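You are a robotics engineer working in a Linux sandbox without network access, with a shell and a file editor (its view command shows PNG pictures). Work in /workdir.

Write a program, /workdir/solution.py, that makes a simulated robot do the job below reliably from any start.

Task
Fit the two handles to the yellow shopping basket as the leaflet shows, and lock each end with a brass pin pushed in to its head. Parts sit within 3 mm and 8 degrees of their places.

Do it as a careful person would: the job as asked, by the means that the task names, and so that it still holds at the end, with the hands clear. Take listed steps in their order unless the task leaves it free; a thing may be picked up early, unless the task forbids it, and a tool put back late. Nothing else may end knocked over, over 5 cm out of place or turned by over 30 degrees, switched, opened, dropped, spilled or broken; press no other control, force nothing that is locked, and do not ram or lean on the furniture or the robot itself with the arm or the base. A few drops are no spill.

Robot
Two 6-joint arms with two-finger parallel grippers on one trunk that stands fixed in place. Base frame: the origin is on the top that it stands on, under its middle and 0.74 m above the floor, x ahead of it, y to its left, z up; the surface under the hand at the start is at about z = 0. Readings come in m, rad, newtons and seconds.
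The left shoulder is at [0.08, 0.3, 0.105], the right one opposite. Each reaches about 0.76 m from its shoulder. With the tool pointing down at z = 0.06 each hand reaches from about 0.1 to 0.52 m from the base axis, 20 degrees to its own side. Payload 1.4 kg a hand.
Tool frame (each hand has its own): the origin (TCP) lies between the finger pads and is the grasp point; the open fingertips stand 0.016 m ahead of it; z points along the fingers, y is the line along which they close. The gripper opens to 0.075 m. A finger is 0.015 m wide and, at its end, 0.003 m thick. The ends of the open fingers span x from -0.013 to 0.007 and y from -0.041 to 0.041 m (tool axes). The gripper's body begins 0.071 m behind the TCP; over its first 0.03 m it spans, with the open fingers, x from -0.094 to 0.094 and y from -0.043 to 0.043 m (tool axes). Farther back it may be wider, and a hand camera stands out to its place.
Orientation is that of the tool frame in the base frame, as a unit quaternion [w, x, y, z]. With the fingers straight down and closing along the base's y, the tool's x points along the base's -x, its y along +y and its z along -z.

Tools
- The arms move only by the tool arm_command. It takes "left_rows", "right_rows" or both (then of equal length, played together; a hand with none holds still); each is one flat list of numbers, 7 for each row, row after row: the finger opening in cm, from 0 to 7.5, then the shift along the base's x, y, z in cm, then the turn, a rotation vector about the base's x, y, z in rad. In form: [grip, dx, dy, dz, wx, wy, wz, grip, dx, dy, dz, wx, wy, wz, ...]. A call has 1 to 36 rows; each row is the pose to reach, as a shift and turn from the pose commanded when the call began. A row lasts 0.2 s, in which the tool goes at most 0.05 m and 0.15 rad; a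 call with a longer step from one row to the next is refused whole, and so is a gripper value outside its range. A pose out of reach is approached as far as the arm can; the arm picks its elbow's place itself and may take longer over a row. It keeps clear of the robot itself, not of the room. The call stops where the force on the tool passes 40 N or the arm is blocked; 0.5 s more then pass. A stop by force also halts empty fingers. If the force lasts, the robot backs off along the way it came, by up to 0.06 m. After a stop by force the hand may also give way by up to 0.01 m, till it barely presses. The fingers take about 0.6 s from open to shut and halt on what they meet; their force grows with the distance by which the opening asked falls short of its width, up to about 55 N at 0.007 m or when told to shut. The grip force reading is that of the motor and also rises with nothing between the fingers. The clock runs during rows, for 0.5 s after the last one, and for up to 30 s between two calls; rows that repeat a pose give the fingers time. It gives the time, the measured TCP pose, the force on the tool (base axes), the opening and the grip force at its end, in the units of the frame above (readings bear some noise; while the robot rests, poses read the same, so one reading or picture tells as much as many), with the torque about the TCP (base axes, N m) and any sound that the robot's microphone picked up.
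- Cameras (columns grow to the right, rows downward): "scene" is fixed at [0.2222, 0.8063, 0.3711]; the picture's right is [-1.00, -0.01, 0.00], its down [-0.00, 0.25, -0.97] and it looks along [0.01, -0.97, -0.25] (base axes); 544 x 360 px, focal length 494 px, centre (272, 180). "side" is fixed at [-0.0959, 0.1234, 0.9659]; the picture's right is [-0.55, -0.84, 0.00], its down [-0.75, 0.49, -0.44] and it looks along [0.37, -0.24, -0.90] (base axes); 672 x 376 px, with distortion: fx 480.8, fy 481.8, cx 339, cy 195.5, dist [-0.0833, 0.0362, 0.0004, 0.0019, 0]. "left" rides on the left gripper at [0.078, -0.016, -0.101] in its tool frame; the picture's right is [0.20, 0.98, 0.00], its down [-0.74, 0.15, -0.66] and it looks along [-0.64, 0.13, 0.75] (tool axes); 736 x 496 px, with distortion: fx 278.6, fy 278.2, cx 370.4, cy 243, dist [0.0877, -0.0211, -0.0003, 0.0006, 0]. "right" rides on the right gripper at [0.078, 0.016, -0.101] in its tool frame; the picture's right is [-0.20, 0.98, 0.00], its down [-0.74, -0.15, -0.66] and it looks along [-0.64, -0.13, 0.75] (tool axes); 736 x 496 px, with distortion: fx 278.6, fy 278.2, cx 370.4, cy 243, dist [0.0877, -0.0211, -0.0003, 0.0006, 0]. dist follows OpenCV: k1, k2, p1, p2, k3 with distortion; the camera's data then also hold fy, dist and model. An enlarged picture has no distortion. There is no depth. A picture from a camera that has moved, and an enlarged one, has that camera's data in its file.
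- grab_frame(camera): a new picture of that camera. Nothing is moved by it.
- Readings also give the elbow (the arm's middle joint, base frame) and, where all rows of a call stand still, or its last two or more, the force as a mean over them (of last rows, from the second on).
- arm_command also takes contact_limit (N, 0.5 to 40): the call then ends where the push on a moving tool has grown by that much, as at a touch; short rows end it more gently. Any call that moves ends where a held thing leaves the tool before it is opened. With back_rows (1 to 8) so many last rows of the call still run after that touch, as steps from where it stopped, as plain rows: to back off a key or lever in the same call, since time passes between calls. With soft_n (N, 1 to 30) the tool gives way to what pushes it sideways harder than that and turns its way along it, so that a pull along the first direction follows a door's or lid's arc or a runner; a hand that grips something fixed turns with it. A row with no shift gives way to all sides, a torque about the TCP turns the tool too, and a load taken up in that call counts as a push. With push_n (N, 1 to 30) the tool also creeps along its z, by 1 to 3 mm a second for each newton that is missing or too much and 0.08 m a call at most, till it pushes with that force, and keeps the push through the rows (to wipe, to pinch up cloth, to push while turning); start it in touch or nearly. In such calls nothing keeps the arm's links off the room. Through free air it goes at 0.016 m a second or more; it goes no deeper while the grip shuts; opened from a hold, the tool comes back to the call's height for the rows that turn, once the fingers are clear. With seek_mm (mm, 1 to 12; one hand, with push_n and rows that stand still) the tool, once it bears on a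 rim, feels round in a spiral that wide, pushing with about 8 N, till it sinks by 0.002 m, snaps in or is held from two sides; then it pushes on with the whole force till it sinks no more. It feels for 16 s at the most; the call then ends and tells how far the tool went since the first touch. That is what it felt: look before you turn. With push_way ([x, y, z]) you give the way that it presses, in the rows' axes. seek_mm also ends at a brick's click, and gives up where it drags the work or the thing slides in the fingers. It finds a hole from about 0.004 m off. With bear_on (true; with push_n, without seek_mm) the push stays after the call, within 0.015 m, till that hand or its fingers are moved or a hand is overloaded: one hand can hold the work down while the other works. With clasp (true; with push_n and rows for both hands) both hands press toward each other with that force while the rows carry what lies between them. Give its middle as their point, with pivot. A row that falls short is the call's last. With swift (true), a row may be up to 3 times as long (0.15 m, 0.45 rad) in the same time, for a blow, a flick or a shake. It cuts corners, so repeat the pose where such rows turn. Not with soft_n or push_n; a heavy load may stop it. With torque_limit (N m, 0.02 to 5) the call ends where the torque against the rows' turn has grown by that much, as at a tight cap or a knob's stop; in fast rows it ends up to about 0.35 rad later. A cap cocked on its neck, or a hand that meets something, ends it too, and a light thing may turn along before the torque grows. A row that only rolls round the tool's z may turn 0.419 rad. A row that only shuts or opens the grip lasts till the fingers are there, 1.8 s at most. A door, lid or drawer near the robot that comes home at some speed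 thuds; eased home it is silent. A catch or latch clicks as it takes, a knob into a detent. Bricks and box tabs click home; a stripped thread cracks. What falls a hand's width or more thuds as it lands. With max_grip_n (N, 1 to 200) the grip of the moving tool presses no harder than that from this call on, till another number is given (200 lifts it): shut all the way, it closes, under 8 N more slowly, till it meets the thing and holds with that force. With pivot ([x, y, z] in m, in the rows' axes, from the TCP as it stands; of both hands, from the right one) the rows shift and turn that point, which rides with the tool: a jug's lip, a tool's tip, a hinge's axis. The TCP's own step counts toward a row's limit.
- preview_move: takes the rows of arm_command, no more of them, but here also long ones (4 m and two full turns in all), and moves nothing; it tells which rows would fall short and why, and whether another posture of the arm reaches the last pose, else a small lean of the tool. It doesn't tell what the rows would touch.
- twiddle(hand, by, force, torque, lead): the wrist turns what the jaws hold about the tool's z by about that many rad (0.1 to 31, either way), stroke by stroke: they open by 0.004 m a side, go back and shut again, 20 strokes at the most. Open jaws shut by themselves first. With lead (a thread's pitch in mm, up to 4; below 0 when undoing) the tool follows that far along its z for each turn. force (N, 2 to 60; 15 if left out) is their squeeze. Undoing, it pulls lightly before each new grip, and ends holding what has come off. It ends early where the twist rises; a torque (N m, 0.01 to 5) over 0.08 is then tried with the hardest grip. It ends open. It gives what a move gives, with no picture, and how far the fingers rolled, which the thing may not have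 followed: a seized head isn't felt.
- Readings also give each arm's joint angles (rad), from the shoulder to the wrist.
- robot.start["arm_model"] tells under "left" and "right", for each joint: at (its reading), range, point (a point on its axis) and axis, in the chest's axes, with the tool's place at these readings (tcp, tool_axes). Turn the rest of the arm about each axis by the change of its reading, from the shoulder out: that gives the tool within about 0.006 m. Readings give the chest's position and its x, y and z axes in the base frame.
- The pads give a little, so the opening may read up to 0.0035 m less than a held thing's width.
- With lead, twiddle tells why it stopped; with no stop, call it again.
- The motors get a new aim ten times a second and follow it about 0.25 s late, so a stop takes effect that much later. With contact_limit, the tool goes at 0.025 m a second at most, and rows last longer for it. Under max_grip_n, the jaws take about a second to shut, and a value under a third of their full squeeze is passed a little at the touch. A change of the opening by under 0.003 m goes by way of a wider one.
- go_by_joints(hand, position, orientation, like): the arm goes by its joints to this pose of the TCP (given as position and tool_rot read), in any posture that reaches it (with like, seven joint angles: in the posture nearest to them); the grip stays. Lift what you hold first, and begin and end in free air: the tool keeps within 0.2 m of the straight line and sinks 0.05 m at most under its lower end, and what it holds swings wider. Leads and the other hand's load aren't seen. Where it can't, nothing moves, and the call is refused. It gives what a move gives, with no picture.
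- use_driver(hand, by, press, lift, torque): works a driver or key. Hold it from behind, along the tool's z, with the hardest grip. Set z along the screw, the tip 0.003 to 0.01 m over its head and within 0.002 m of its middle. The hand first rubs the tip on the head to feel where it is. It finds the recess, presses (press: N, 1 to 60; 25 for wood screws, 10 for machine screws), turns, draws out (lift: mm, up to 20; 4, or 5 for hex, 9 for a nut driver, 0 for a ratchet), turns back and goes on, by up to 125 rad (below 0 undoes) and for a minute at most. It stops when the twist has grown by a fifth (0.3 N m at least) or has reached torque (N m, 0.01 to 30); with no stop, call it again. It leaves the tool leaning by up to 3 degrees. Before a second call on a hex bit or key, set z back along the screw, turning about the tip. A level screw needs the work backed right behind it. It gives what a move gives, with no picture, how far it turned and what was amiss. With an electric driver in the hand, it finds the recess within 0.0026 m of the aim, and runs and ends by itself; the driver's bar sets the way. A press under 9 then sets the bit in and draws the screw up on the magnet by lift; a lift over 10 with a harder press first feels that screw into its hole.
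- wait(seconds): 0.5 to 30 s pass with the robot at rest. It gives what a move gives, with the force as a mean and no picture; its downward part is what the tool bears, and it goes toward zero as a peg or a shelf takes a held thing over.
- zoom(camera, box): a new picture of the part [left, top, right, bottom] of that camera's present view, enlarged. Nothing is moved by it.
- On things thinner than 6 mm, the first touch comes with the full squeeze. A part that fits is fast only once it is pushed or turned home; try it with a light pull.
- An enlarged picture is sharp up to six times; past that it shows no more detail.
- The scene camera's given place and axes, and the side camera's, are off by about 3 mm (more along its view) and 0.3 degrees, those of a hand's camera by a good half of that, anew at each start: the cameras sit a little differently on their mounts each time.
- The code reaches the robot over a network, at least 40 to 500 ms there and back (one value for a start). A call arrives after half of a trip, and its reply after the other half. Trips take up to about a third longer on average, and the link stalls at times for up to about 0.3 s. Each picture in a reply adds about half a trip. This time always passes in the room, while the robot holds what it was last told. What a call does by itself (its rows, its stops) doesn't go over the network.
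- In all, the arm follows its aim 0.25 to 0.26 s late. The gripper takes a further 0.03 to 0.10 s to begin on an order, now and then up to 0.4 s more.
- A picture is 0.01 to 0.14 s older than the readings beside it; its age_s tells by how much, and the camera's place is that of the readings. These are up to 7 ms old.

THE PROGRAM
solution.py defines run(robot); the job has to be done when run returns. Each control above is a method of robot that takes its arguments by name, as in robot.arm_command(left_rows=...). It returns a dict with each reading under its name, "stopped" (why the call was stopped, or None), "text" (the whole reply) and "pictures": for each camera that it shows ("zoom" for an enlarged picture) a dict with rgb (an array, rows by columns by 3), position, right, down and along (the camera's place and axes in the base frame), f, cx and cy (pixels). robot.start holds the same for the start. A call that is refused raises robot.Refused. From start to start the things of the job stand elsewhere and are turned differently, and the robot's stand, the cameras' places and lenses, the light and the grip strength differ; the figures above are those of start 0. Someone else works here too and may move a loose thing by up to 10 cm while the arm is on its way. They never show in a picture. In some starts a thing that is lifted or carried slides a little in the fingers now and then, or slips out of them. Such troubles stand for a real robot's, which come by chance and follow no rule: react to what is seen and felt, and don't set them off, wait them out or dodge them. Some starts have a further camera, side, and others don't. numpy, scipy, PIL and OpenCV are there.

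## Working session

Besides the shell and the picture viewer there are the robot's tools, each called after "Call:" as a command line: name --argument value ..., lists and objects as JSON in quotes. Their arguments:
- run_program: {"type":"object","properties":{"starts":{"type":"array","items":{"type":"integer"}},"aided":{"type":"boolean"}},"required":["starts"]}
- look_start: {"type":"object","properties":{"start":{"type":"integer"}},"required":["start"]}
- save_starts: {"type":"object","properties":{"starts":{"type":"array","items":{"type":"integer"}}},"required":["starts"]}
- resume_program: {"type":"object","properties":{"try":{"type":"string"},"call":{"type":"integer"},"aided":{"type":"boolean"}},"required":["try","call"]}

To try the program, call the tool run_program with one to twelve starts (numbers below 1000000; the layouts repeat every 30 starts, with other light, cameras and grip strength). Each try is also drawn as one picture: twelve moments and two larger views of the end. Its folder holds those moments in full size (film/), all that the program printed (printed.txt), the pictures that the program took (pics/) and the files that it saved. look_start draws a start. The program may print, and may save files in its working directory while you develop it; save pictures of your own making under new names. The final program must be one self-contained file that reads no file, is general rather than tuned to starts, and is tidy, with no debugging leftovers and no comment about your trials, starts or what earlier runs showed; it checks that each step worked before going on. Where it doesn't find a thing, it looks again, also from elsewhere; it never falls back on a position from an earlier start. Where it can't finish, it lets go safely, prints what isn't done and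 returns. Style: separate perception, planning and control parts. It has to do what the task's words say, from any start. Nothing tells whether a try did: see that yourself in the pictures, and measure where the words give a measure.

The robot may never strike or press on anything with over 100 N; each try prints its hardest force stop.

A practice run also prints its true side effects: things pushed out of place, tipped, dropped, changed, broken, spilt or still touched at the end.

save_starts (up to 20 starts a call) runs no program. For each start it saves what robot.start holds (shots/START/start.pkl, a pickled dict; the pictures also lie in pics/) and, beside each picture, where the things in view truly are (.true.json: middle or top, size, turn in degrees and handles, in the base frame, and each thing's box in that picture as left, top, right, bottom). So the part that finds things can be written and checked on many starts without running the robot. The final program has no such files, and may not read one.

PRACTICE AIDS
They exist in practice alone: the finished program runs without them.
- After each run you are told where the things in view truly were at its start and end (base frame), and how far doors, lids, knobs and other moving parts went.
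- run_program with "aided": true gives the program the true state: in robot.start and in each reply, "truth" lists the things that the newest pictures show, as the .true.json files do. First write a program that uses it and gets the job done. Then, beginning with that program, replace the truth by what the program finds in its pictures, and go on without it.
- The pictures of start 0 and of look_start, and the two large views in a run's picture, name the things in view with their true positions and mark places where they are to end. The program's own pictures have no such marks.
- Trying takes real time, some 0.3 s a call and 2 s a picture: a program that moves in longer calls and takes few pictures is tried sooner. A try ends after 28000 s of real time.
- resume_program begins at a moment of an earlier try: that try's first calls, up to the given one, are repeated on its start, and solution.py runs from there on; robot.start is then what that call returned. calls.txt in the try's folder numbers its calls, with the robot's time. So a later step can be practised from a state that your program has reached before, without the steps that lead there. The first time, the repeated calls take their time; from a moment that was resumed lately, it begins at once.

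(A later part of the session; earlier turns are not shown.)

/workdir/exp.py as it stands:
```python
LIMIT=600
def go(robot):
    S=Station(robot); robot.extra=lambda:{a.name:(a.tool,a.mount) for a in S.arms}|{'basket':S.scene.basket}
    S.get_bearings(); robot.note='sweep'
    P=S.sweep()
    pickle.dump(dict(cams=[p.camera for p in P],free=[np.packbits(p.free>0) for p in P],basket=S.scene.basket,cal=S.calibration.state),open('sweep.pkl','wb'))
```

```bash
cd /workdir && wc -l src/*.py devrun.py exp.py dev.py && cat src/10_base.py src/20_models.py src/30_picture.py
```

```text
    74 src/10_base.py
    66 src/20_models.py
   235 src/30_picture.py
   144 src/32_basket.py
   140 src/34_parts.py
   158 src/36_table.py
   111 src/50_kinematics.py
   245 src/52_paths.py
    86 src/55_calibration.py
    59 src/56_views.py
    54 src/58_scene.py
    85 src/60_grips.py
   255 src/62_plans.py
   122 src/70_arm.py
   101 src/75_lookout.py
    38 devrun.py
     6 exp.py
    68 dev.py
  2047 total
"""Fits two handles to a woven basket and locks their four ends with brass pins."""

import copy
import itertools
from dataclasses import dataclass, field, replace

import cv2
import numpy as np
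from scipy.spatial.transform import Rotation

# =============================================================================
# Rigid motions
# =============================================================================

MM = 0.001
EX, EY, EZ = np.eye(3)
CUBE = np.array(list(itertools.product((-1, 1), repeat=3)))


def turn(rotvec):
    return Rotation.from_rotvec(np.array(rotvec, float)).as_matrix()


def rotvec(matrix):
    return Rotation.from_matrix(matrix[..., :3, :3]).as_rotvec()


def pose(position=(0, 0, 0), rotation=np.eye(3)):
    result = np.eye(4)
    result[:3, :3], result[:3, 3] = rotation, position
    return result


def upright(x, y, yaw, z=0.0):
    return pose((x, y, z), turn(yaw * EZ))


def inverse(frame):
    return np.linalg.inv(frame)


def carry(frame, points):
    """The points, given in the frame, in the axes that the frame is given in."""
    return np.asarray(points) @ frame[:3, :3].T + frame[:3, 3]


def nudge(step):
    """The motion of a six-vector: shift, then rotation vector."""
    return pose(step[:3], turn(step[3:]))


def six(frame):
    return np.r_[frame[:3, 3], rotvec(frame)]


def shifted(frame, shift):
    return pose(shift) @ frame


def yaw_of(frame):
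    return np.arctan2(frame[1, 0], frame[0, 0])


def wrap(angle, period=2 * np.pi):
    return (angle + period / 2) % period - period / 2


def unit(vector):
    return vector / np.maximum(np.linalg.norm(vector, axis=-1, keepdims=True), 1e-12)


def length(vector):
    return np.linalg.norm(vector, axis=-1)


# =============================================================================
# The parts and the gripper
# =============================================================================

YELLOW, WHITE, GREEN, TABLE = range(4)
COLOURS = np.array([(190, 158, 14), (170, 170, 168), (18, 120, 62), (95, 128, 95)], float)

# Basket: origin under its middle, x along the long walls, sockets on the walls at +y and -y.
PITCH, STRAP = 17.5 * MM, 15 * MM
BASKET_HALF = np.array([6 * PITCH, 4 * PITCH])
BASKET_HEIGHT, WEAVE_FOOT = 110 * MM, 2 * MM
SOCKET_X, SOCKET_HALF_WIDTH = 50 * MM, 12.25 * MM
SOCKET_BACK, SLOT_Y, SOCKET_FACE = 72 * MM, 80.5 * MM, 89 * MM
SOCKET_FOOT, HOLE_Z, SOCKET_TOP = 68 * MM, 88.5 * MM, 106.5 * MM
LEG_WIDTH, HANDLE_THICKNESS, ARCH_Z, HANDLE_HEIGHT = 14 * MM, 7 * MM, 62 * MM, 119 * MM
SEATED_Z, STORED_Z = 73.5 * MM, 5 * MM
HEAD_RADIUS, HEAD_HALF, SHANK_RADIUS, PIN_TIP = 5.5 * MM, 7.5 * MM, 2.5 * MM, 23.5 * MM
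HOLDER_SIZE, HOLDER_OFFSET = np.array([144, 90, 24]) * MM, 25 * MM
LEAFLET_HALF, LEAFLET_SLOPE, LEAFLET_LEAN = 0.21, 0.3, 0.47


def socket_boxes():
    """Low and high corners of the four sockets."""
    for x, side in itertools.product((-SOCKET_X, SOCKET_X), (-1, 1)):
        ys = sorted((side * SOCKET_BACK, side * SOCKET_FACE))
        yield (np.array([x - SOCKET_HALF_WIDTH, ys[0], SOCKET_FOOT]), np.array([x + SOCKET_HALF_WIDTH, ys[1], SOCKET_TOP]))


def weave_cells():
    """Each crossing of straps: middle, normal, the upper strap's direction and colour, the lower one's colour."""
    stripes = [(YELLOW, YELLOW, WHITE, WHITE), (WHITE, WHITE, YELLOW, YELLOW)]
    rows = (YELLOW, GREEN, YELLOW, YELLOW, GREEN, GREEN)
    for i, j in itertools.product(range(12), range(8)):
        middle = np.array([(i - 5.5) * PITCH, (j - 3.5) * PITCH, WEAVE_FOOT + 0.5 * MM])
        across, along = stripes[0][i % 4], stripes[1][j % 4]
        yield (middle, EZ, EY, across, along) if (i + j) % 2 else (middle, EZ, EX, along, across)
    for axis, side, outer in itertools.product((0, 1), (-1, 1), (True, False)):
        run, out, count = (EX, EY)[axis], side * (EY, EX)[axis], (12, 8)[axis]
        normal = out if outer else -out
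        for i, k in itertools.product(range(count), range(6)):
            rim = k == 5
            middle = ((i - (count - 1) / 2) * PITCH * run + BASKET_HALF[1 - axis] * out
                      + ((k + 0.5) * PITCH + WEAVE_FOOT) * EZ + (1.7 if rim else 0.7) * MM * normal)
            upright_on_top = (i % 2 == 0) == (side > 0) if rim else ((i + k) % 2 == 0) == outer
            if upright_on_top:
                yield middle, normal, EZ, stripes[axis][i % 4], rows[k]
            else:
                yield middle, normal, run, rows[k], rows[k] if rim else stripes[axis][i % 4]


# Gripper, in tool axes: convex pieces of one finger, with y counted from its pad.
FINGER_PIECES = [MM * np.array(piece) for piece in (
    [(5.5, 0, 16), (-5, 0, 16), (5.5, 3, 16), (-5, 3, 16), (5.5, 0, -6), (-27, 0, -6), (5.5, 6, -6), (-27, 6, -6)],
    [(5.5, 0, -6), (-27, 0, -6), (5.5, 6, -6), (-27, 6, -6), (5.5, 0, -62), (5.5, 26, -62), (5.5, 25, -46),
     (-52, 0, -29), (-52, 17, -29), (-52, 0, -62), (-52, 26, -62)],
    [(-52, 0, -29), (-52, 17, -29), (-52, 0, -62), (-52, 26, -62), (-94, 0, -46), (-94, 26, -46), (-94, 0, -71),
     (-94, 26, -71)])]
PALM = MM * np.array(list(itertools.product((-94, 8), (-45, 45), (-61, -92))))
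CARRIAGE = MM * np.array(list(itertools.product((-94, 8), (0, 27), (-61, -72))))


def gripper_pieces(gap):
    fingers = [(piece + gap / 2 * EY) * (1, side, 1) for piece in [*FINGER_PIECES, CARRIAGE] for side in (-1, 1)]
    return [*fingers, PALM]



# =============================================================================
# Perception: pictures
# =============================================================================

class Picture:
    """One picture with its lens and the pose of its camera in base axes."""

    def __init__(self, data, balance=1.0):
        self.rgb = np.asarray(data["rgb"], np.float32) * np.float32(balance)
        self.height, self.width = self.rgb.shape[:2]
        self.focal = np.array([data["f"], data.get("fy", data["f"])], float)
        self.centre = np.array([data["cx"], data["cy"]], float) - 0.5
        self.dist = np.array(data.get("dist", np.zeros(5)), float)
        axes = np.column_stack([data["right"], data["down"], data["along"]])
        self.camera = pose(data["position"], Rotation.from_matrix(axes).as_matrix())
        self.free = np.ones((self.height, self.width), np.float32)

    @property
    def eye(self):
        return self.camera[:3, 3]

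    def project(self, points):
        """The pixels of points given in the camera's axes."""
        depth = points[..., 2]
        x, y = (points[..., i] / np.maximum(depth, 1e-3) for i in (0, 1))
        k1, k2, p1, p2, k3 = self.dist
        r2 = x * x + y * y
        gain = 1 + r2 * (k1 + r2 * (k2 + r2 * k3))
        bent = np.stack([x * gain + 2 * p1 * x * y + p2 * (r2 + 2 * x * x),
                         y * gain + p1 * (r2 + 2 * y * y) + 2 * p2 * x * y], -1)
        bent[(r2 > 3.0) | (depth < 0.01)] = -50.0
        return bent * self.focal + self.centre

    def pixels(self, points):
        """The pixels of points given in base axes."""
        return self.project((np.asarray(points) - self.eye) @ self.camera[:3, :3])

    def on_level(self, pixels, height):
        """Where the rays of the pixels (N, 2) meet a level plane; far away if they don't."""
        lens = np.array([[self.focal[0], 0, self.centre[0]], [0, self.focal[1], self.centre[1]], [0, 0, 1]])
        flat = cv2.undistortPoints(np.array(pixels, float).reshape(-1, 1, 2), lens, self.dist)[:, 0]
        rays = np.c_[flat, np.ones(len(flat))] @ self.camera[:3, :3].T
        return self.eye + rays * (height - self.eye[2]) / np.minimum(rays[:, 2:], -1e-3)

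    def shows(self, pixels):
        """Which pixels lie in the picture and are not covered."""
        return sample(self.free, pixels, cv2.BORDER_CONSTANT) > 0.99

    def sees(self, points, hiding=()):
        """Which points show in the picture and lie behind none of the boxes."""
        seen = self.shows(self.pixels(points))
        for box in hiding:
            seen[seen] = ~box.hides(self.eye, points[seen])
        return seen

    def colours(self, points):
        return sample(self.rgb, self.pixels(points))

    def without(self, boxes, margin=0.01):
        """The same picture with the boxes covered."""
        rest = copy.copy(self)
        rest.cover([box.corners() for box in boxes], margin)
        return rest

    def cover(self, pieces, margin):
        """Marks the pixels of convex pieces (corners in base axes) as covered, with a margin in radians."""
        covered = np.zeros(self.free.shape, np.uint8)
        blend = np.linspace(0, 1, 7)[:, None, None, None]
        for piece in pieces:
            points = carry(inverse(self.camera), (blend * piece[:, None] + (1 - blend) * piece).reshape(-1, 3))
            points = points[(length(points[:, :2]) < 1.7 * points[:, 2]) & (points[:, 2] > 0.01)]
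            if len(points) > 2:
                cv2.fillConvexPoly(covered, cv2.convexHull(np.round(self.project(points)).astype(np.int32)), 1)
        self.free = self.free * (cv2.distanceTransform(1 - covered, cv2.DIST_L2, 3) > margin * self.focal[0])


def sample(image, pixels, border=cv2.BORDER_REPLICATE):
    """The image's values at pixels of any array shape."""
    flat = np.asarray(pixels, np.float32).reshape(-1, 2)
    grid = np.zeros((len(flat) // 1024 + 1, 1024, 2), np.float32)
    grid.reshape(-1, 2)[:len(flat)] = flat
    values = cv2.remap(image, grid, None, cv2.INTER_LINEAR, borderMode=border)
    return values.reshape(-1, *image.shape[2:])[:len(flat)].reshape(*np.shape(pixels)[:-1], *image.shape[2:])


def white_balance(rgb):
    """Gains that make the gripper's body, at the foot of a hand's picture, neutral grey."""
    height, width = rgb.shape[:2]
    grey = np.asarray(rgb[int(0.82 * height):int(0.94 * height), int(0.42 * width):int(0.55 * width)], float).mean((0, 1))
    return np.clip(grey[1] / grey, 0.8, 1.25)


def tint(rgb):
    """Redness and blueness; shade hardly changes them."""
    logs = np.log(np.asarray(rgb, np.float32) + 14)
    return logs[..., [0, 2]] - logs[..., 1:2]


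def ramp(values, none, full):
    return np.clip((values - none) / (full - none), 0, 1)


def handle_colour(rgb):
    red, blue = np.moveaxis(tint(rgb), -1, 0)
    return ramp(red + 0.12 * blue, 0.15, 0.23) * ramp(red, 0.56, 0.48) * ramp(blue + red, -0.42, -0.3)


def brass_colour(rgb):
    red, blue = np.moveaxis(tint(rgb), -1, 0)
    return ramp(blue + 1.2 * np.abs(red - 0.02), -0.2, -0.36) * ramp(red, -0.12, -0.04)


def deep_brass_colour(rgb):
    red, blue = np.moveaxis(tint(rgb), -1, 0)
    return ramp(blue, -0.48, -0.56) * ramp(np.abs(red - 0.15), 0.22, 0.17)


def wood_colour(rgb):
    red, blue = np.moveaxis(tint(rgb), -1, 0)
    return ramp(red, 0.02, 0.1) * ramp(red, 0.48, 0.4) * ramp(np.abs(blue + 0.36), 0.22, 0.15)


def table_colour(rgb):
    red, blue = np.moveaxis(tint(rgb), -1, 0)
    return ramp(np.hypot(red + 0.21, blue + 0.19), 0.17, 0.11)


# =============================================================================
# Perception: fitting a model's edges to pictures
# =============================================================================

@dataclass
class Matches:
    """Model points, each with the line in the picture on which it was found."""
    picture: Picture
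    points: np.ndarray
    pixels: np.ndarray
    normals: np.ndarray
    tolerance: float = 1.0
    tried: int = 0

    def misses(self, frame):
        """Distances from the lines, in units of the tolerance."""
        return np.sum((self.picture.pixels(carry(frame, self.points)) - self.pixels) * self.normals, -1) / self.tolerance


@dataclass
class Fit:
    """A pose in base axes, how well its six parts are known, and how well the model agreed."""
    frame: np.ndarray
    information: np.ndarray = field(default_factory=lambda: np.zeros((6, 6)))
    likeness: float = 0.0
    edges: int = 0


def edge_normals(picture, frame, points, tangents, outward):
    """Pixels of edge points, the edges' normals in the picture, and pixels per metre across them."""
    pixels, along, across = (picture.pixels(carry(frame, points + 1e-4 * step)) for step in (0, tangents, outward))
    normals = unit(along - pixels)[:, ::-1] * (1, -1)
    scale = np.sum((across - pixels) * normals, -1) / 1e-4
    return pixels, normals * np.sign(scale)[:, None], np.abs(scale)


def profiles(picture, pixels, normals, reach, stride=1.0):
    """Colours along each normal, out to so many strides, smoothed along the edge."""
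    steps = stride * np.arange(-reach, reach + 1)[None, :, None]
    line = pixels[:, None] + steps * normals[:, None]
    sideways = stride * (normals[:, ::-1] * (1, -1))[:, None]
    return sum(sample(picture.rgb, line + shift * sideways) for shift in (-1, 0, 1)) / 3


def sides(values, width):
    """Means of the values just before and just after each place of a profile."""
    total = np.cumsum(np.concatenate([0 * values[:, :1], values], 1), 1)
    count = values.shape[1]
    before = total[:, width:count - width] - total[:, :count - 2 * width]
    after = total[:, 2 * width + 1:] - total[:, width + 1:count - width + 1]
    return before / width, after / width


def halfway(colours, index, span=2):
    """Where between samples the colour has gone half the way from one side to the other."""
    window = np.take_along_axis(colours, (index[:, None] + np.arange(-span, span + 1))[..., None], 1)
    change = window[:, -1] - window[:, 0]
    share = np.einsum("nkc,nc->nk", window - window[:, :1], change) / np.maximum(np.sum(change ** 2, -1), 1)[:, None]
    return index + span - (np.clip(share, 0, 1).sum(1) - 0.5)


def solve_pose(frame, matches, guess, spread):
    """The pose that puts the model points on their lines; it leans on the guess by the six spreads."""
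    prior = np.diag(1 / np.square(spread)) if np.ndim(spread) == 1 else np.linalg.inv(spread)
    for _ in range(4):
        misses = np.concatenate([m.misses(frame) for m in matches])
        slopes = np.column_stack([np.concatenate([m.misses(frame @ nudge(1e-5 * step)) for m in matches]) - misses
                                  for step in np.eye(6)]) / 1e-5
        weights = 1 / (1 + misses ** 2) ** 2
        information = slopes.T @ (slopes * weights[:, None]) + prior
        frame = frame @ nudge(-np.linalg.solve(information, slopes.T @ (weights * misses) + prior @ six(inverse(guess) @ frame)))
    return frame, information


def match_outline(model, picture, frame, reach):
    """Looks, within the reach (m) of each point of the model's outline, for where its colour ends."""
    points, tangents, outward = model.outline(carry(inverse(frame), picture.eye))
    pixels, normals, _ = edge_normals(picture, frame, points, tangents, outward)
    use = picture.shows(pixels)
    points, pixels, normals = points[use], pixels[use], normals[use]
    if not use.any():
        return Matches(picture, points, pixels, normals)
    scale = picture.focal[0] / np.median(length(carry(frame, points) - picture.eye))
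    stride = max(1.0, reach * scale / 12, 0.2 * MM * scale)
    far = int(np.ceil(max(reach * scale / stride, 2)))
    colours = profiles(picture, pixels, normals, far + 3, stride)
    inside, outside = sides(model.colour(colours), 3)
    before, after = sides(np.log(colours[:, 1:-1] + 14), 2)
    sharp = np.minimum(length(after - before), 0.6)
    score = (inside - 0.8 * outside) * (0.2 + sharp) * (1 - 0.3 * (np.arange(-far, far + 1) / far) ** 2)
    places = pixels + normals * stride * (halfway(colours, score.argmax(1) + 3) - far - 3)[:, None]
    found = (score.max(1) > 0.12) & picture.shows(places)
    return Matches(picture, points[found], places[found], normals[found],
                   max(0.6, 0.25 * MM * scale, 0.4 * reach * scale), int(use.sum()))


def fit_outline(model, pictures, guess, spread, reaches, start=None):
    """Fits a model of one colour to pictures, with ever shorter reach."""
    frame = guess if start is None else start
    for reach in reaches:
        found = [match_outline(model, picture, frame, reach) for picture in pictures]
        if sum(len(m.points) for m in found) < 8:
            return Fit(guess)
        frame, information = solve_pose(frame, found, guess, spread)
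    edges = sum(int(np.sum(np.abs(m.misses(frame)) < 1.5)) for m in found)
    return Fit(frame, information, edges / sum(m.tried for m in found), edges)
```

```bash
cd /workdir && cat src/32_basket.py src/34_parts.py
```

```text
# =============================================================================
# Perception: the basket
# =============================================================================

class Weave:
    """The basket's straps as a model: coloured cells and the edges between them."""

    def __init__(self):
        self.cells, self.normals, runs, self.colours, under = map(np.array, zip(*weave_cells()))
        edges = []
        for cell, normal, run, top, below in zip(self.cells, self.normals, runs, self.colours, under):
            for side, shift in itertools.product((-1, 1), (-3.5 * MM, 3.5 * MM)):
                outward = side * np.cross(normal, run)
                beyond = cell + PITCH * outward
                on_basket = (np.abs(beyond[:2]) < BASKET_HALF + 3 * MM).all() and 0 < beyond[2] < BASKET_HEIGHT - 3 * MM
                if top != below and on_basket and (cell[2] < 4 * PITCH or outward[2] <= 0):
                    edges.append((cell + STRAP / 2 * outward + shift * run, normal, run, outward, top, below))
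        self.points, self.edge_normals, self.tangents, self.outward, inner, outer = map(np.array, zip(*edges))
        self.steps = tint(COLOURS)[outer] - tint(COLOURS)[inner]

    @staticmethod
    def visible(points, normals, eye, sockets=True):
        """Which points of the weave an eye at that place in the basket's frame sees."""
        sight = eye - points
        facing = np.sum(sight * normals, -1) > 0.2 * length(sight)
        inner = np.sum(points[:, :2] * normals[:, :2], -1) <= 0
        at_rim = points[:, :2] + sight[..., :2] * ((BASKET_HEIGHT - points[:, 2]) / np.maximum(sight[..., 2], 1e-6))[..., None]
        seen = facing & (~inner | (np.abs(at_rim) < BASKET_HALF).all(-1))
        for low, high in socket_boxes() if sockets else ():
            ends = (np.array([low - MM, high + MM])[:, None] - points) / np.where(sight == 0, 1e-9, sight)
            enter, leave = ends.min(0).max(-1), ends.max(0).min(-1)
            seen &= (enter > leave) | (leave < 0)
        return seen

    def match(self, picture, frame, reach):
        """Looks for each strap edge within the reach (m) of where the pose puts it."""
        eye = carry(inverse(frame), picture.eye)
        pixels, normals, scale = edge_normals(picture, frame, self.points, self.tangents, self.outward)
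        use = self.visible(self.points, self.edge_normals, eye) & picture.shows(pixels) & (scale * STRAP > 4)
        pixels, normals, scale, steps = pixels[use], normals[use], scale[use], self.steps[use]
        if not use.any():
            return Matches(picture, self.points[use], pixels, normals)
        limits = np.clip(reach * scale, 1.5, 40)
        far = int(np.ceil(limits.max()))
        colours = profiles(picture, pixels, normals, far + 2)
        before, after = sides(tint(colours), 2)
        change = after - before
        strength = np.einsum("nkc,nc->nk", change, steps) / np.sum(steps ** 2, -1)[:, None]
        offsets = np.abs(np.arange(-far, far + 1)) / limits[:, None]
        fits = (strength * length(steps)[:, None] > 0.9 * length(change)) & (offsets <= 1)
        score = np.where(fits, strength * (1 - 0.3 * offsets ** 2), 0)
        places = pixels + normals * (halfway(colours, score.argmax(1) + 2) - far - 2)[:, None]
        found = (score.max(1) > 0.3) & picture.shows(places)
        return Matches(picture, self.points[use][found], places[found], normals[found],
                       max(0.7, 0.4 * reach * picture.focal[0] / length(eye)), int(use.sum()))

    def likeness(self, picture, tints, frames, sockets=False):
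        """For each pose, how well the picture's colours agree with the weave's (at most 1), and how many cells show."""
        frames = inverse(picture.camera) @ frames
        rotations, origins = frames[:, :3, :3], frames[:, None, :3, 3]
        eyes = -origins @ rotations
        pixels = picture.project(self.cells @ rotations.transpose(0, 2, 1) + origins)
        seen = self.visible(self.cells, self.normals, eyes[0] if sockets else eyes, sockets) & picture.shows(pixels)
        weights = seen[..., None] / np.maximum(seen.sum(-1), 1)[:, None, None]
        observed, expected = sample(tints, pixels), tint(COLOURS)[self.colours][None]
        observed, expected = (values - np.sum(values * weights, 1, keepdims=True) for values in (observed, expected))
        both, first, second = (np.sum(weights * a * b, (1, 2))
                               for a, b in ((observed, expected), (observed, observed), (expected, expected)))
        return both / np.sqrt(np.maximum(first, 0.25 * second) * second + 1e-9), seen.sum(-1)


WEAVE_MODEL = Weave()
LOOSE = np.array([0.03, 0.03, 0.03, 0.15, 0.15, 0.15])


def is_basket(fit):
    return fit.likeness > 0.72 and fit.edges >= 50


def fit_basket(picture, guess, reaches=(8 * MM, 6 * MM, 4 * MM, 2.5 * MM, 1.5 * MM)):
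    """The basket's pose, from a guess that is within about half a strap."""
    frame = guess
    for reach in reaches:
        found = WEAVE_MODEL.match(picture, frame, reach)
        if len(found.points) < 12:
            return Fit(guess)
        frame, information = solve_pose(frame, [found], guess, LOOSE)
    likeness, _ = WEAVE_MODEL.likeness(picture, tint(picture.rgb), frame[None], sockets=True)
    return Fit(frame, information, float(likeness[0]), int(np.sum(np.abs(found.misses(frame)) < 1.4)))


def search_basket(picture, frames, tries=12):
    """The best fit that can be reached from any of many rough poses."""
    blur = 3.5 * MM * picture.focal[0] / np.median(length(frames[:, :3, 3] - picture.eye))
    tints = cv2.GaussianBlur(tint(picture.rgb), (0, 0), blur)
    scores = []
    for batch in np.array_split(frames, len(frames) // 400 + 1):
        likeness, cells = WEAVE_MODEL.likeness(picture, tints, batch)
        scores.append(likeness * np.sqrt(cells))
    scores = np.concatenate(scores)
    corners = np.array([(0.1, 0, 0.05), (-0.1, 0, 0.05)]) @ frames[:, :3, :3].transpose(0, 2, 1) + frames[:, None, :3, 3]
    best = Fit(frames[0])
    for _ in range(tries):
        index = scores.argmax()
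        fit = fit_basket(picture, frames[index])
        if fit.likeness ** 2 * fit.edges > best.likeness ** 2 * best.edges:
            best = fit
        if is_basket(best) and best.likeness > 0.88:
            break
        scores[length(corners - corners[index]).max(1) < 12 * MM] = -np.inf
    return best


def basket_candidates(picture):
    """Poses of a basket that stands on the table wherever the picture shows much yellow."""
    tints = tint(picture.rgb)
    yellow = ((tints[..., 1] < -1.0) & (np.abs(tints[..., 0] - 0.2) < 0.35)) * picture.free
    grid = np.array([(x, y, 0.04) for x in np.arange(0.05, 0.5, 0.007) for y in np.arange(-0.35, 0.35, 0.007)])
    ring = np.array(list(itertools.product(np.linspace(-0.07, 0.07, 9), np.linspace(-0.07, 0.07, 9), [0])))
    density = sample(cv2.blur(yellow, (7, 7)), picture.pixels(grid[:, None] + ring), cv2.BORDER_CONSTANT).mean(1)
    places = grid[np.argsort(-density)[:330]]
    spins = np.array([upright(0, 0, yaw) for yaw in np.radians(np.arange(0, 360, 5))])
    return (np.array([pose((x, y, 0)) for x, y, _ in places])[:, None] @ spins).reshape(-1, 4, 4)


def poses_about(picture, frame):
    """The pose as it would seem if the camera were turned by some degrees."""
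    tilts = np.radians(np.arange(-6, 6.1, 1))
    return np.array([picture.camera @ nudge([0, 0, 0, a, b, 0]) @ inverse(picture.camera) @ frame for a in tilts for b in tilts])


def locate_basket(picture, last=None):
    """The basket's pose: near where it last stood if it fits there, else anywhere on the table."""
    fits = [Fit(np.eye(4))]
    if last is not None:
        fits.append(fit_basket(picture, last))
        if WEAVE_MODEL.likeness(picture, picture.rgb[..., :2], last[None])[1][0] < 25:
            return fits[-1]
        if fits[-1].likeness < 0.88:
            fits.append(search_basket(picture, poses_about(picture, last), tries=4))
    if max(fit.likeness * is_basket(fit) for fit in fits) < 0.85:
        fits.append(search_basket(picture, basket_candidates(picture)))
    return max(fits, key=lambda fit: fit.likeness * is_basket(fit))


# =============================================================================
# Perception: the shapes of handles, pins and holders
# =============================================================================

class HandleShape:
    """A flat arch. Origin: midway between the ends of its legs; x across the legs, z up."""

    colour = staticmethod(handle_colour)

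    def __init__(self):
        edges = []
        for sign, rim in itertools.product((-1, 1), (-1, 1)):
            x = sign * (SOCKET_X + rim * LEG_WIDTH / 2)
            edges += [((x, 0, z), (sign * rim, 0, 0), HANDLE_THICKNESS) for z in np.arange(9 * MM, ARCH_Z, 3 * MM)]
            for angle in np.arange(0.04, np.pi / 2, 0.08):
                out = np.array([sign * np.cos(angle), 0, np.sin(angle)])
                edges.append((abs(x) * out + ARCH_Z * EZ, rim * out, HANDLE_THICKNESS))
            edges += [((sign * SOCKET_X + rim * x, 0, 0), -EZ, 3.5 * MM) for x in np.array([0.7, 2.1, 3.5]) * MM]
        self.points, self.normals, self.thickness = map(np.array, zip(*edges))

    def outline(self, eye):
        """Points, tangents and outward directions of the outline that an eye at that place sees.

        A face seen at a grazing angle mirrors its surroundings and so counts as lying outside.
        """
        sight = unit(eye - self.points)
        rim = np.sum(self.normals * sight, -1)
        parts = []
        for face in (-1, 1):
            flat = face * sight[:, 1]
            use = (np.maximum(rim, flat) > 0.25) & (np.minimum(rim, flat) < 0.14)
            parts.append((self.points[use] + face * self.thickness[use, None] / 2 * EY,
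                          np.cross(self.normals[use], EY), unit(self.normals[use] + face * EY)))
        return [np.concatenate(column) for column in zip(*parts)]


class PinShape:
    """A round pin. Origin: the middle of its head; x points to its tip."""

    colour = staticmethod(brass_colour)
    # Corners of its profile: place along x, and radius.
    PROFILE = np.array([(-HEAD_HALF, 0), (-HEAD_HALF, HEAD_RADIUS - 0.6 * MM), (-HEAD_HALF + 0.6 * MM, HEAD_RADIUS),
                        (HEAD_HALF, HEAD_RADIUS), (HEAD_HALF + 1e-6, SHANK_RADIUS), (PIN_TIP - 2.5 * MM, SHANK_RADIUS),
                        (PIN_TIP, 0.8 * MM)])

    def outline(self, eye):
        """Points, tangents and outward directions of the outline that an eye at that place sees."""
        toward = unit(eye * (0, 1, 1))
        aside = np.cross(EX, toward)
        edges = []
        for (low, radius), (high, _) in self.PROFILE[2:4], self.PROFILE[4:6]:
            sine = radius / max(length(eye[1:]), 1.1 * radius)
            for out in (sine * toward + sign * np.sqrt(1 - sine ** 2) * aside for sign in (-1, 1)):
                edges += [(x * EX + radius * out, EX, out) for x in np.arange(low + 0.8 * MM, high - 0.4 * MM, 0.9 * MM)]
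        for index, facing, count in ((1, -1, 36), (2, -1, 36), (3, 1, 36), (5, 1, 16), (6, 1, 8)):
            x, radius = self.PROFILE[index]
            for angle in np.arange(count) * 2 * np.pi / count:
                out = np.cos(angle) * toward + np.sin(angle) * aside
                edges.append((x * EX + radius * out, np.cross(EX, out), unit(facing * EX + out)))
        points, tangents, outward = map(np.array, zip(*edges))
        sight = unit(points - eye)
        across = unit(np.cross(sight, tangents))
        across *= np.sign(np.sum(across * outward, -1))[:, None]
        rays = (points + 0.08 * MM * across)[:, None] + np.arange(-32, 32, 0.25)[:, None] * MM * sight[:, None]
        free = (length(rays[..., 1:]) > np.interp(rays[..., 0], *self.PROFILE[1:].T, left=-1, right=-1)).all(1)
        return points[free], tangents[free], across[free]


class HeldPinShape(PinShape):
    """What shows of a pin between the fingers, against the bare table. Its y is the line on which they close."""

    @staticmethod
    def colour(rgb):
        return ramp(tint(rgb)[..., 0], -0.12, -0.03)

    def outline(self, eye):
        points, tangents, outward = super().outline(eye)
        finger = (HEAD_RADIUS - 0.7 * MM) * np.sign(eye[1])
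        passing = points + (eye - points) * ((finger - points[:, 1]) / (eye[1] - points[:, 1]))[:, None]
        use = (np.abs(points[:, 1]) < 0.8 * HEAD_RADIUS) & ((passing[:, 0] < -HEAD_HALF) | (passing[:, 2] < -HEAD_RADIUS))
        return points[use], tangents[use], outward[use]


class HeadShape(PinShape):
    """What shows of a pin that sits in its socket."""

    def outline(self, eye):
        parts = super().outline(eye)
        return [part[parts[0][:, 0] < HEAD_HALF - 0.2 * MM] for part in parts]


class HolderShape:
    """The wooden block in which a handle stands. Origin: under its middle."""

    colour = staticmethod(wood_colour)

    @staticmethod
    def outline(eye):
        """Points, tangents and outward directions of the outline that an eye at that place sees."""
        edges = []
        for axis, side in itertools.product((0, 1), (-1, 1)):
            out, run = side * (EX, EY)[axis], (EY, EX)[axis]
            faces_eye = eye @ out > HOLDER_SIZE[axis] / 2
            edges += [(out * HOLDER_SIZE / 2 + share * run * HOLDER_SIZE + (not faces_eye) * HOLDER_SIZE[2] * EZ, run, out)
                      for share in np.linspace(-0.45, 0.45, 19)]
        return map(np.array, zip(*edges))


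HANDLE, PIN, HELD_PIN, HEAD, HOLDER = HandleShape(), PinShape(), HeldPinShape(), HeadShape(), HolderShape()


def fit_held_pin(picture, guess):
    """The pin between the fingers; it may have slid or turned there."""
    picture = copy.copy(picture)
    picture.free = np.ones_like(picture.free)
    spread = np.array([2 * MM, 1.5 * MM, 3 * MM, 0.001, 0.2, 0.01])
    fits = [fit_outline(HELD_PIN, [picture], guess, spread, MM * np.array([4, 3, 2, 1.2, 0.8, 0.5]), guess @ nudge([0, 0, sink, 0, tilt, 0]))
            for sink in (0, -4 * MM) for tilt in (0, -0.25, 0.25)]
    return max(fits, key=lambda fit: fit.likeness)


def fit_head(picture, home):
    """The head of a pin that is in, or partly in, the hole."""
    spread = np.array([8 * MM, MM, MM, 0.001, 0.05, 0.05])
    fits = [fit_outline(HEAD, [picture], home, spread, MM * np.array([4, 3, 2, 1, 0.6]), home @ pose(-out * MM * EX)) for out in (0, 4, 8, 12)]
    return max(fits, key=lambda fit: fit.edges)


def fit_handle(pictures, guess, spread=(6 * MM, 6 * MM, 6 * MM, 0.06, 0.1, 0.06)):
    """A handle's pose, from a guess that may be off by about a leg's width."""
    starts = [guess] + [guess @ nudge([x, 0, z, 0, 0, 0]) for x, z in MM * np.array([(9, 0), (-9, 0), (0, 9), (0, -9)])]
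    best = Fit(guess)
    for start in starts:
        fit = fit_outline(HANDLE, pictures, guess, np.array(spread), MM * np.array([9, 6, 4, 2.5, 1.5, 1]), start)
        best = max(best, fit, key=lambda fit: fit.likeness)
        if best.likeness > 0.7:
            break
    return best
```

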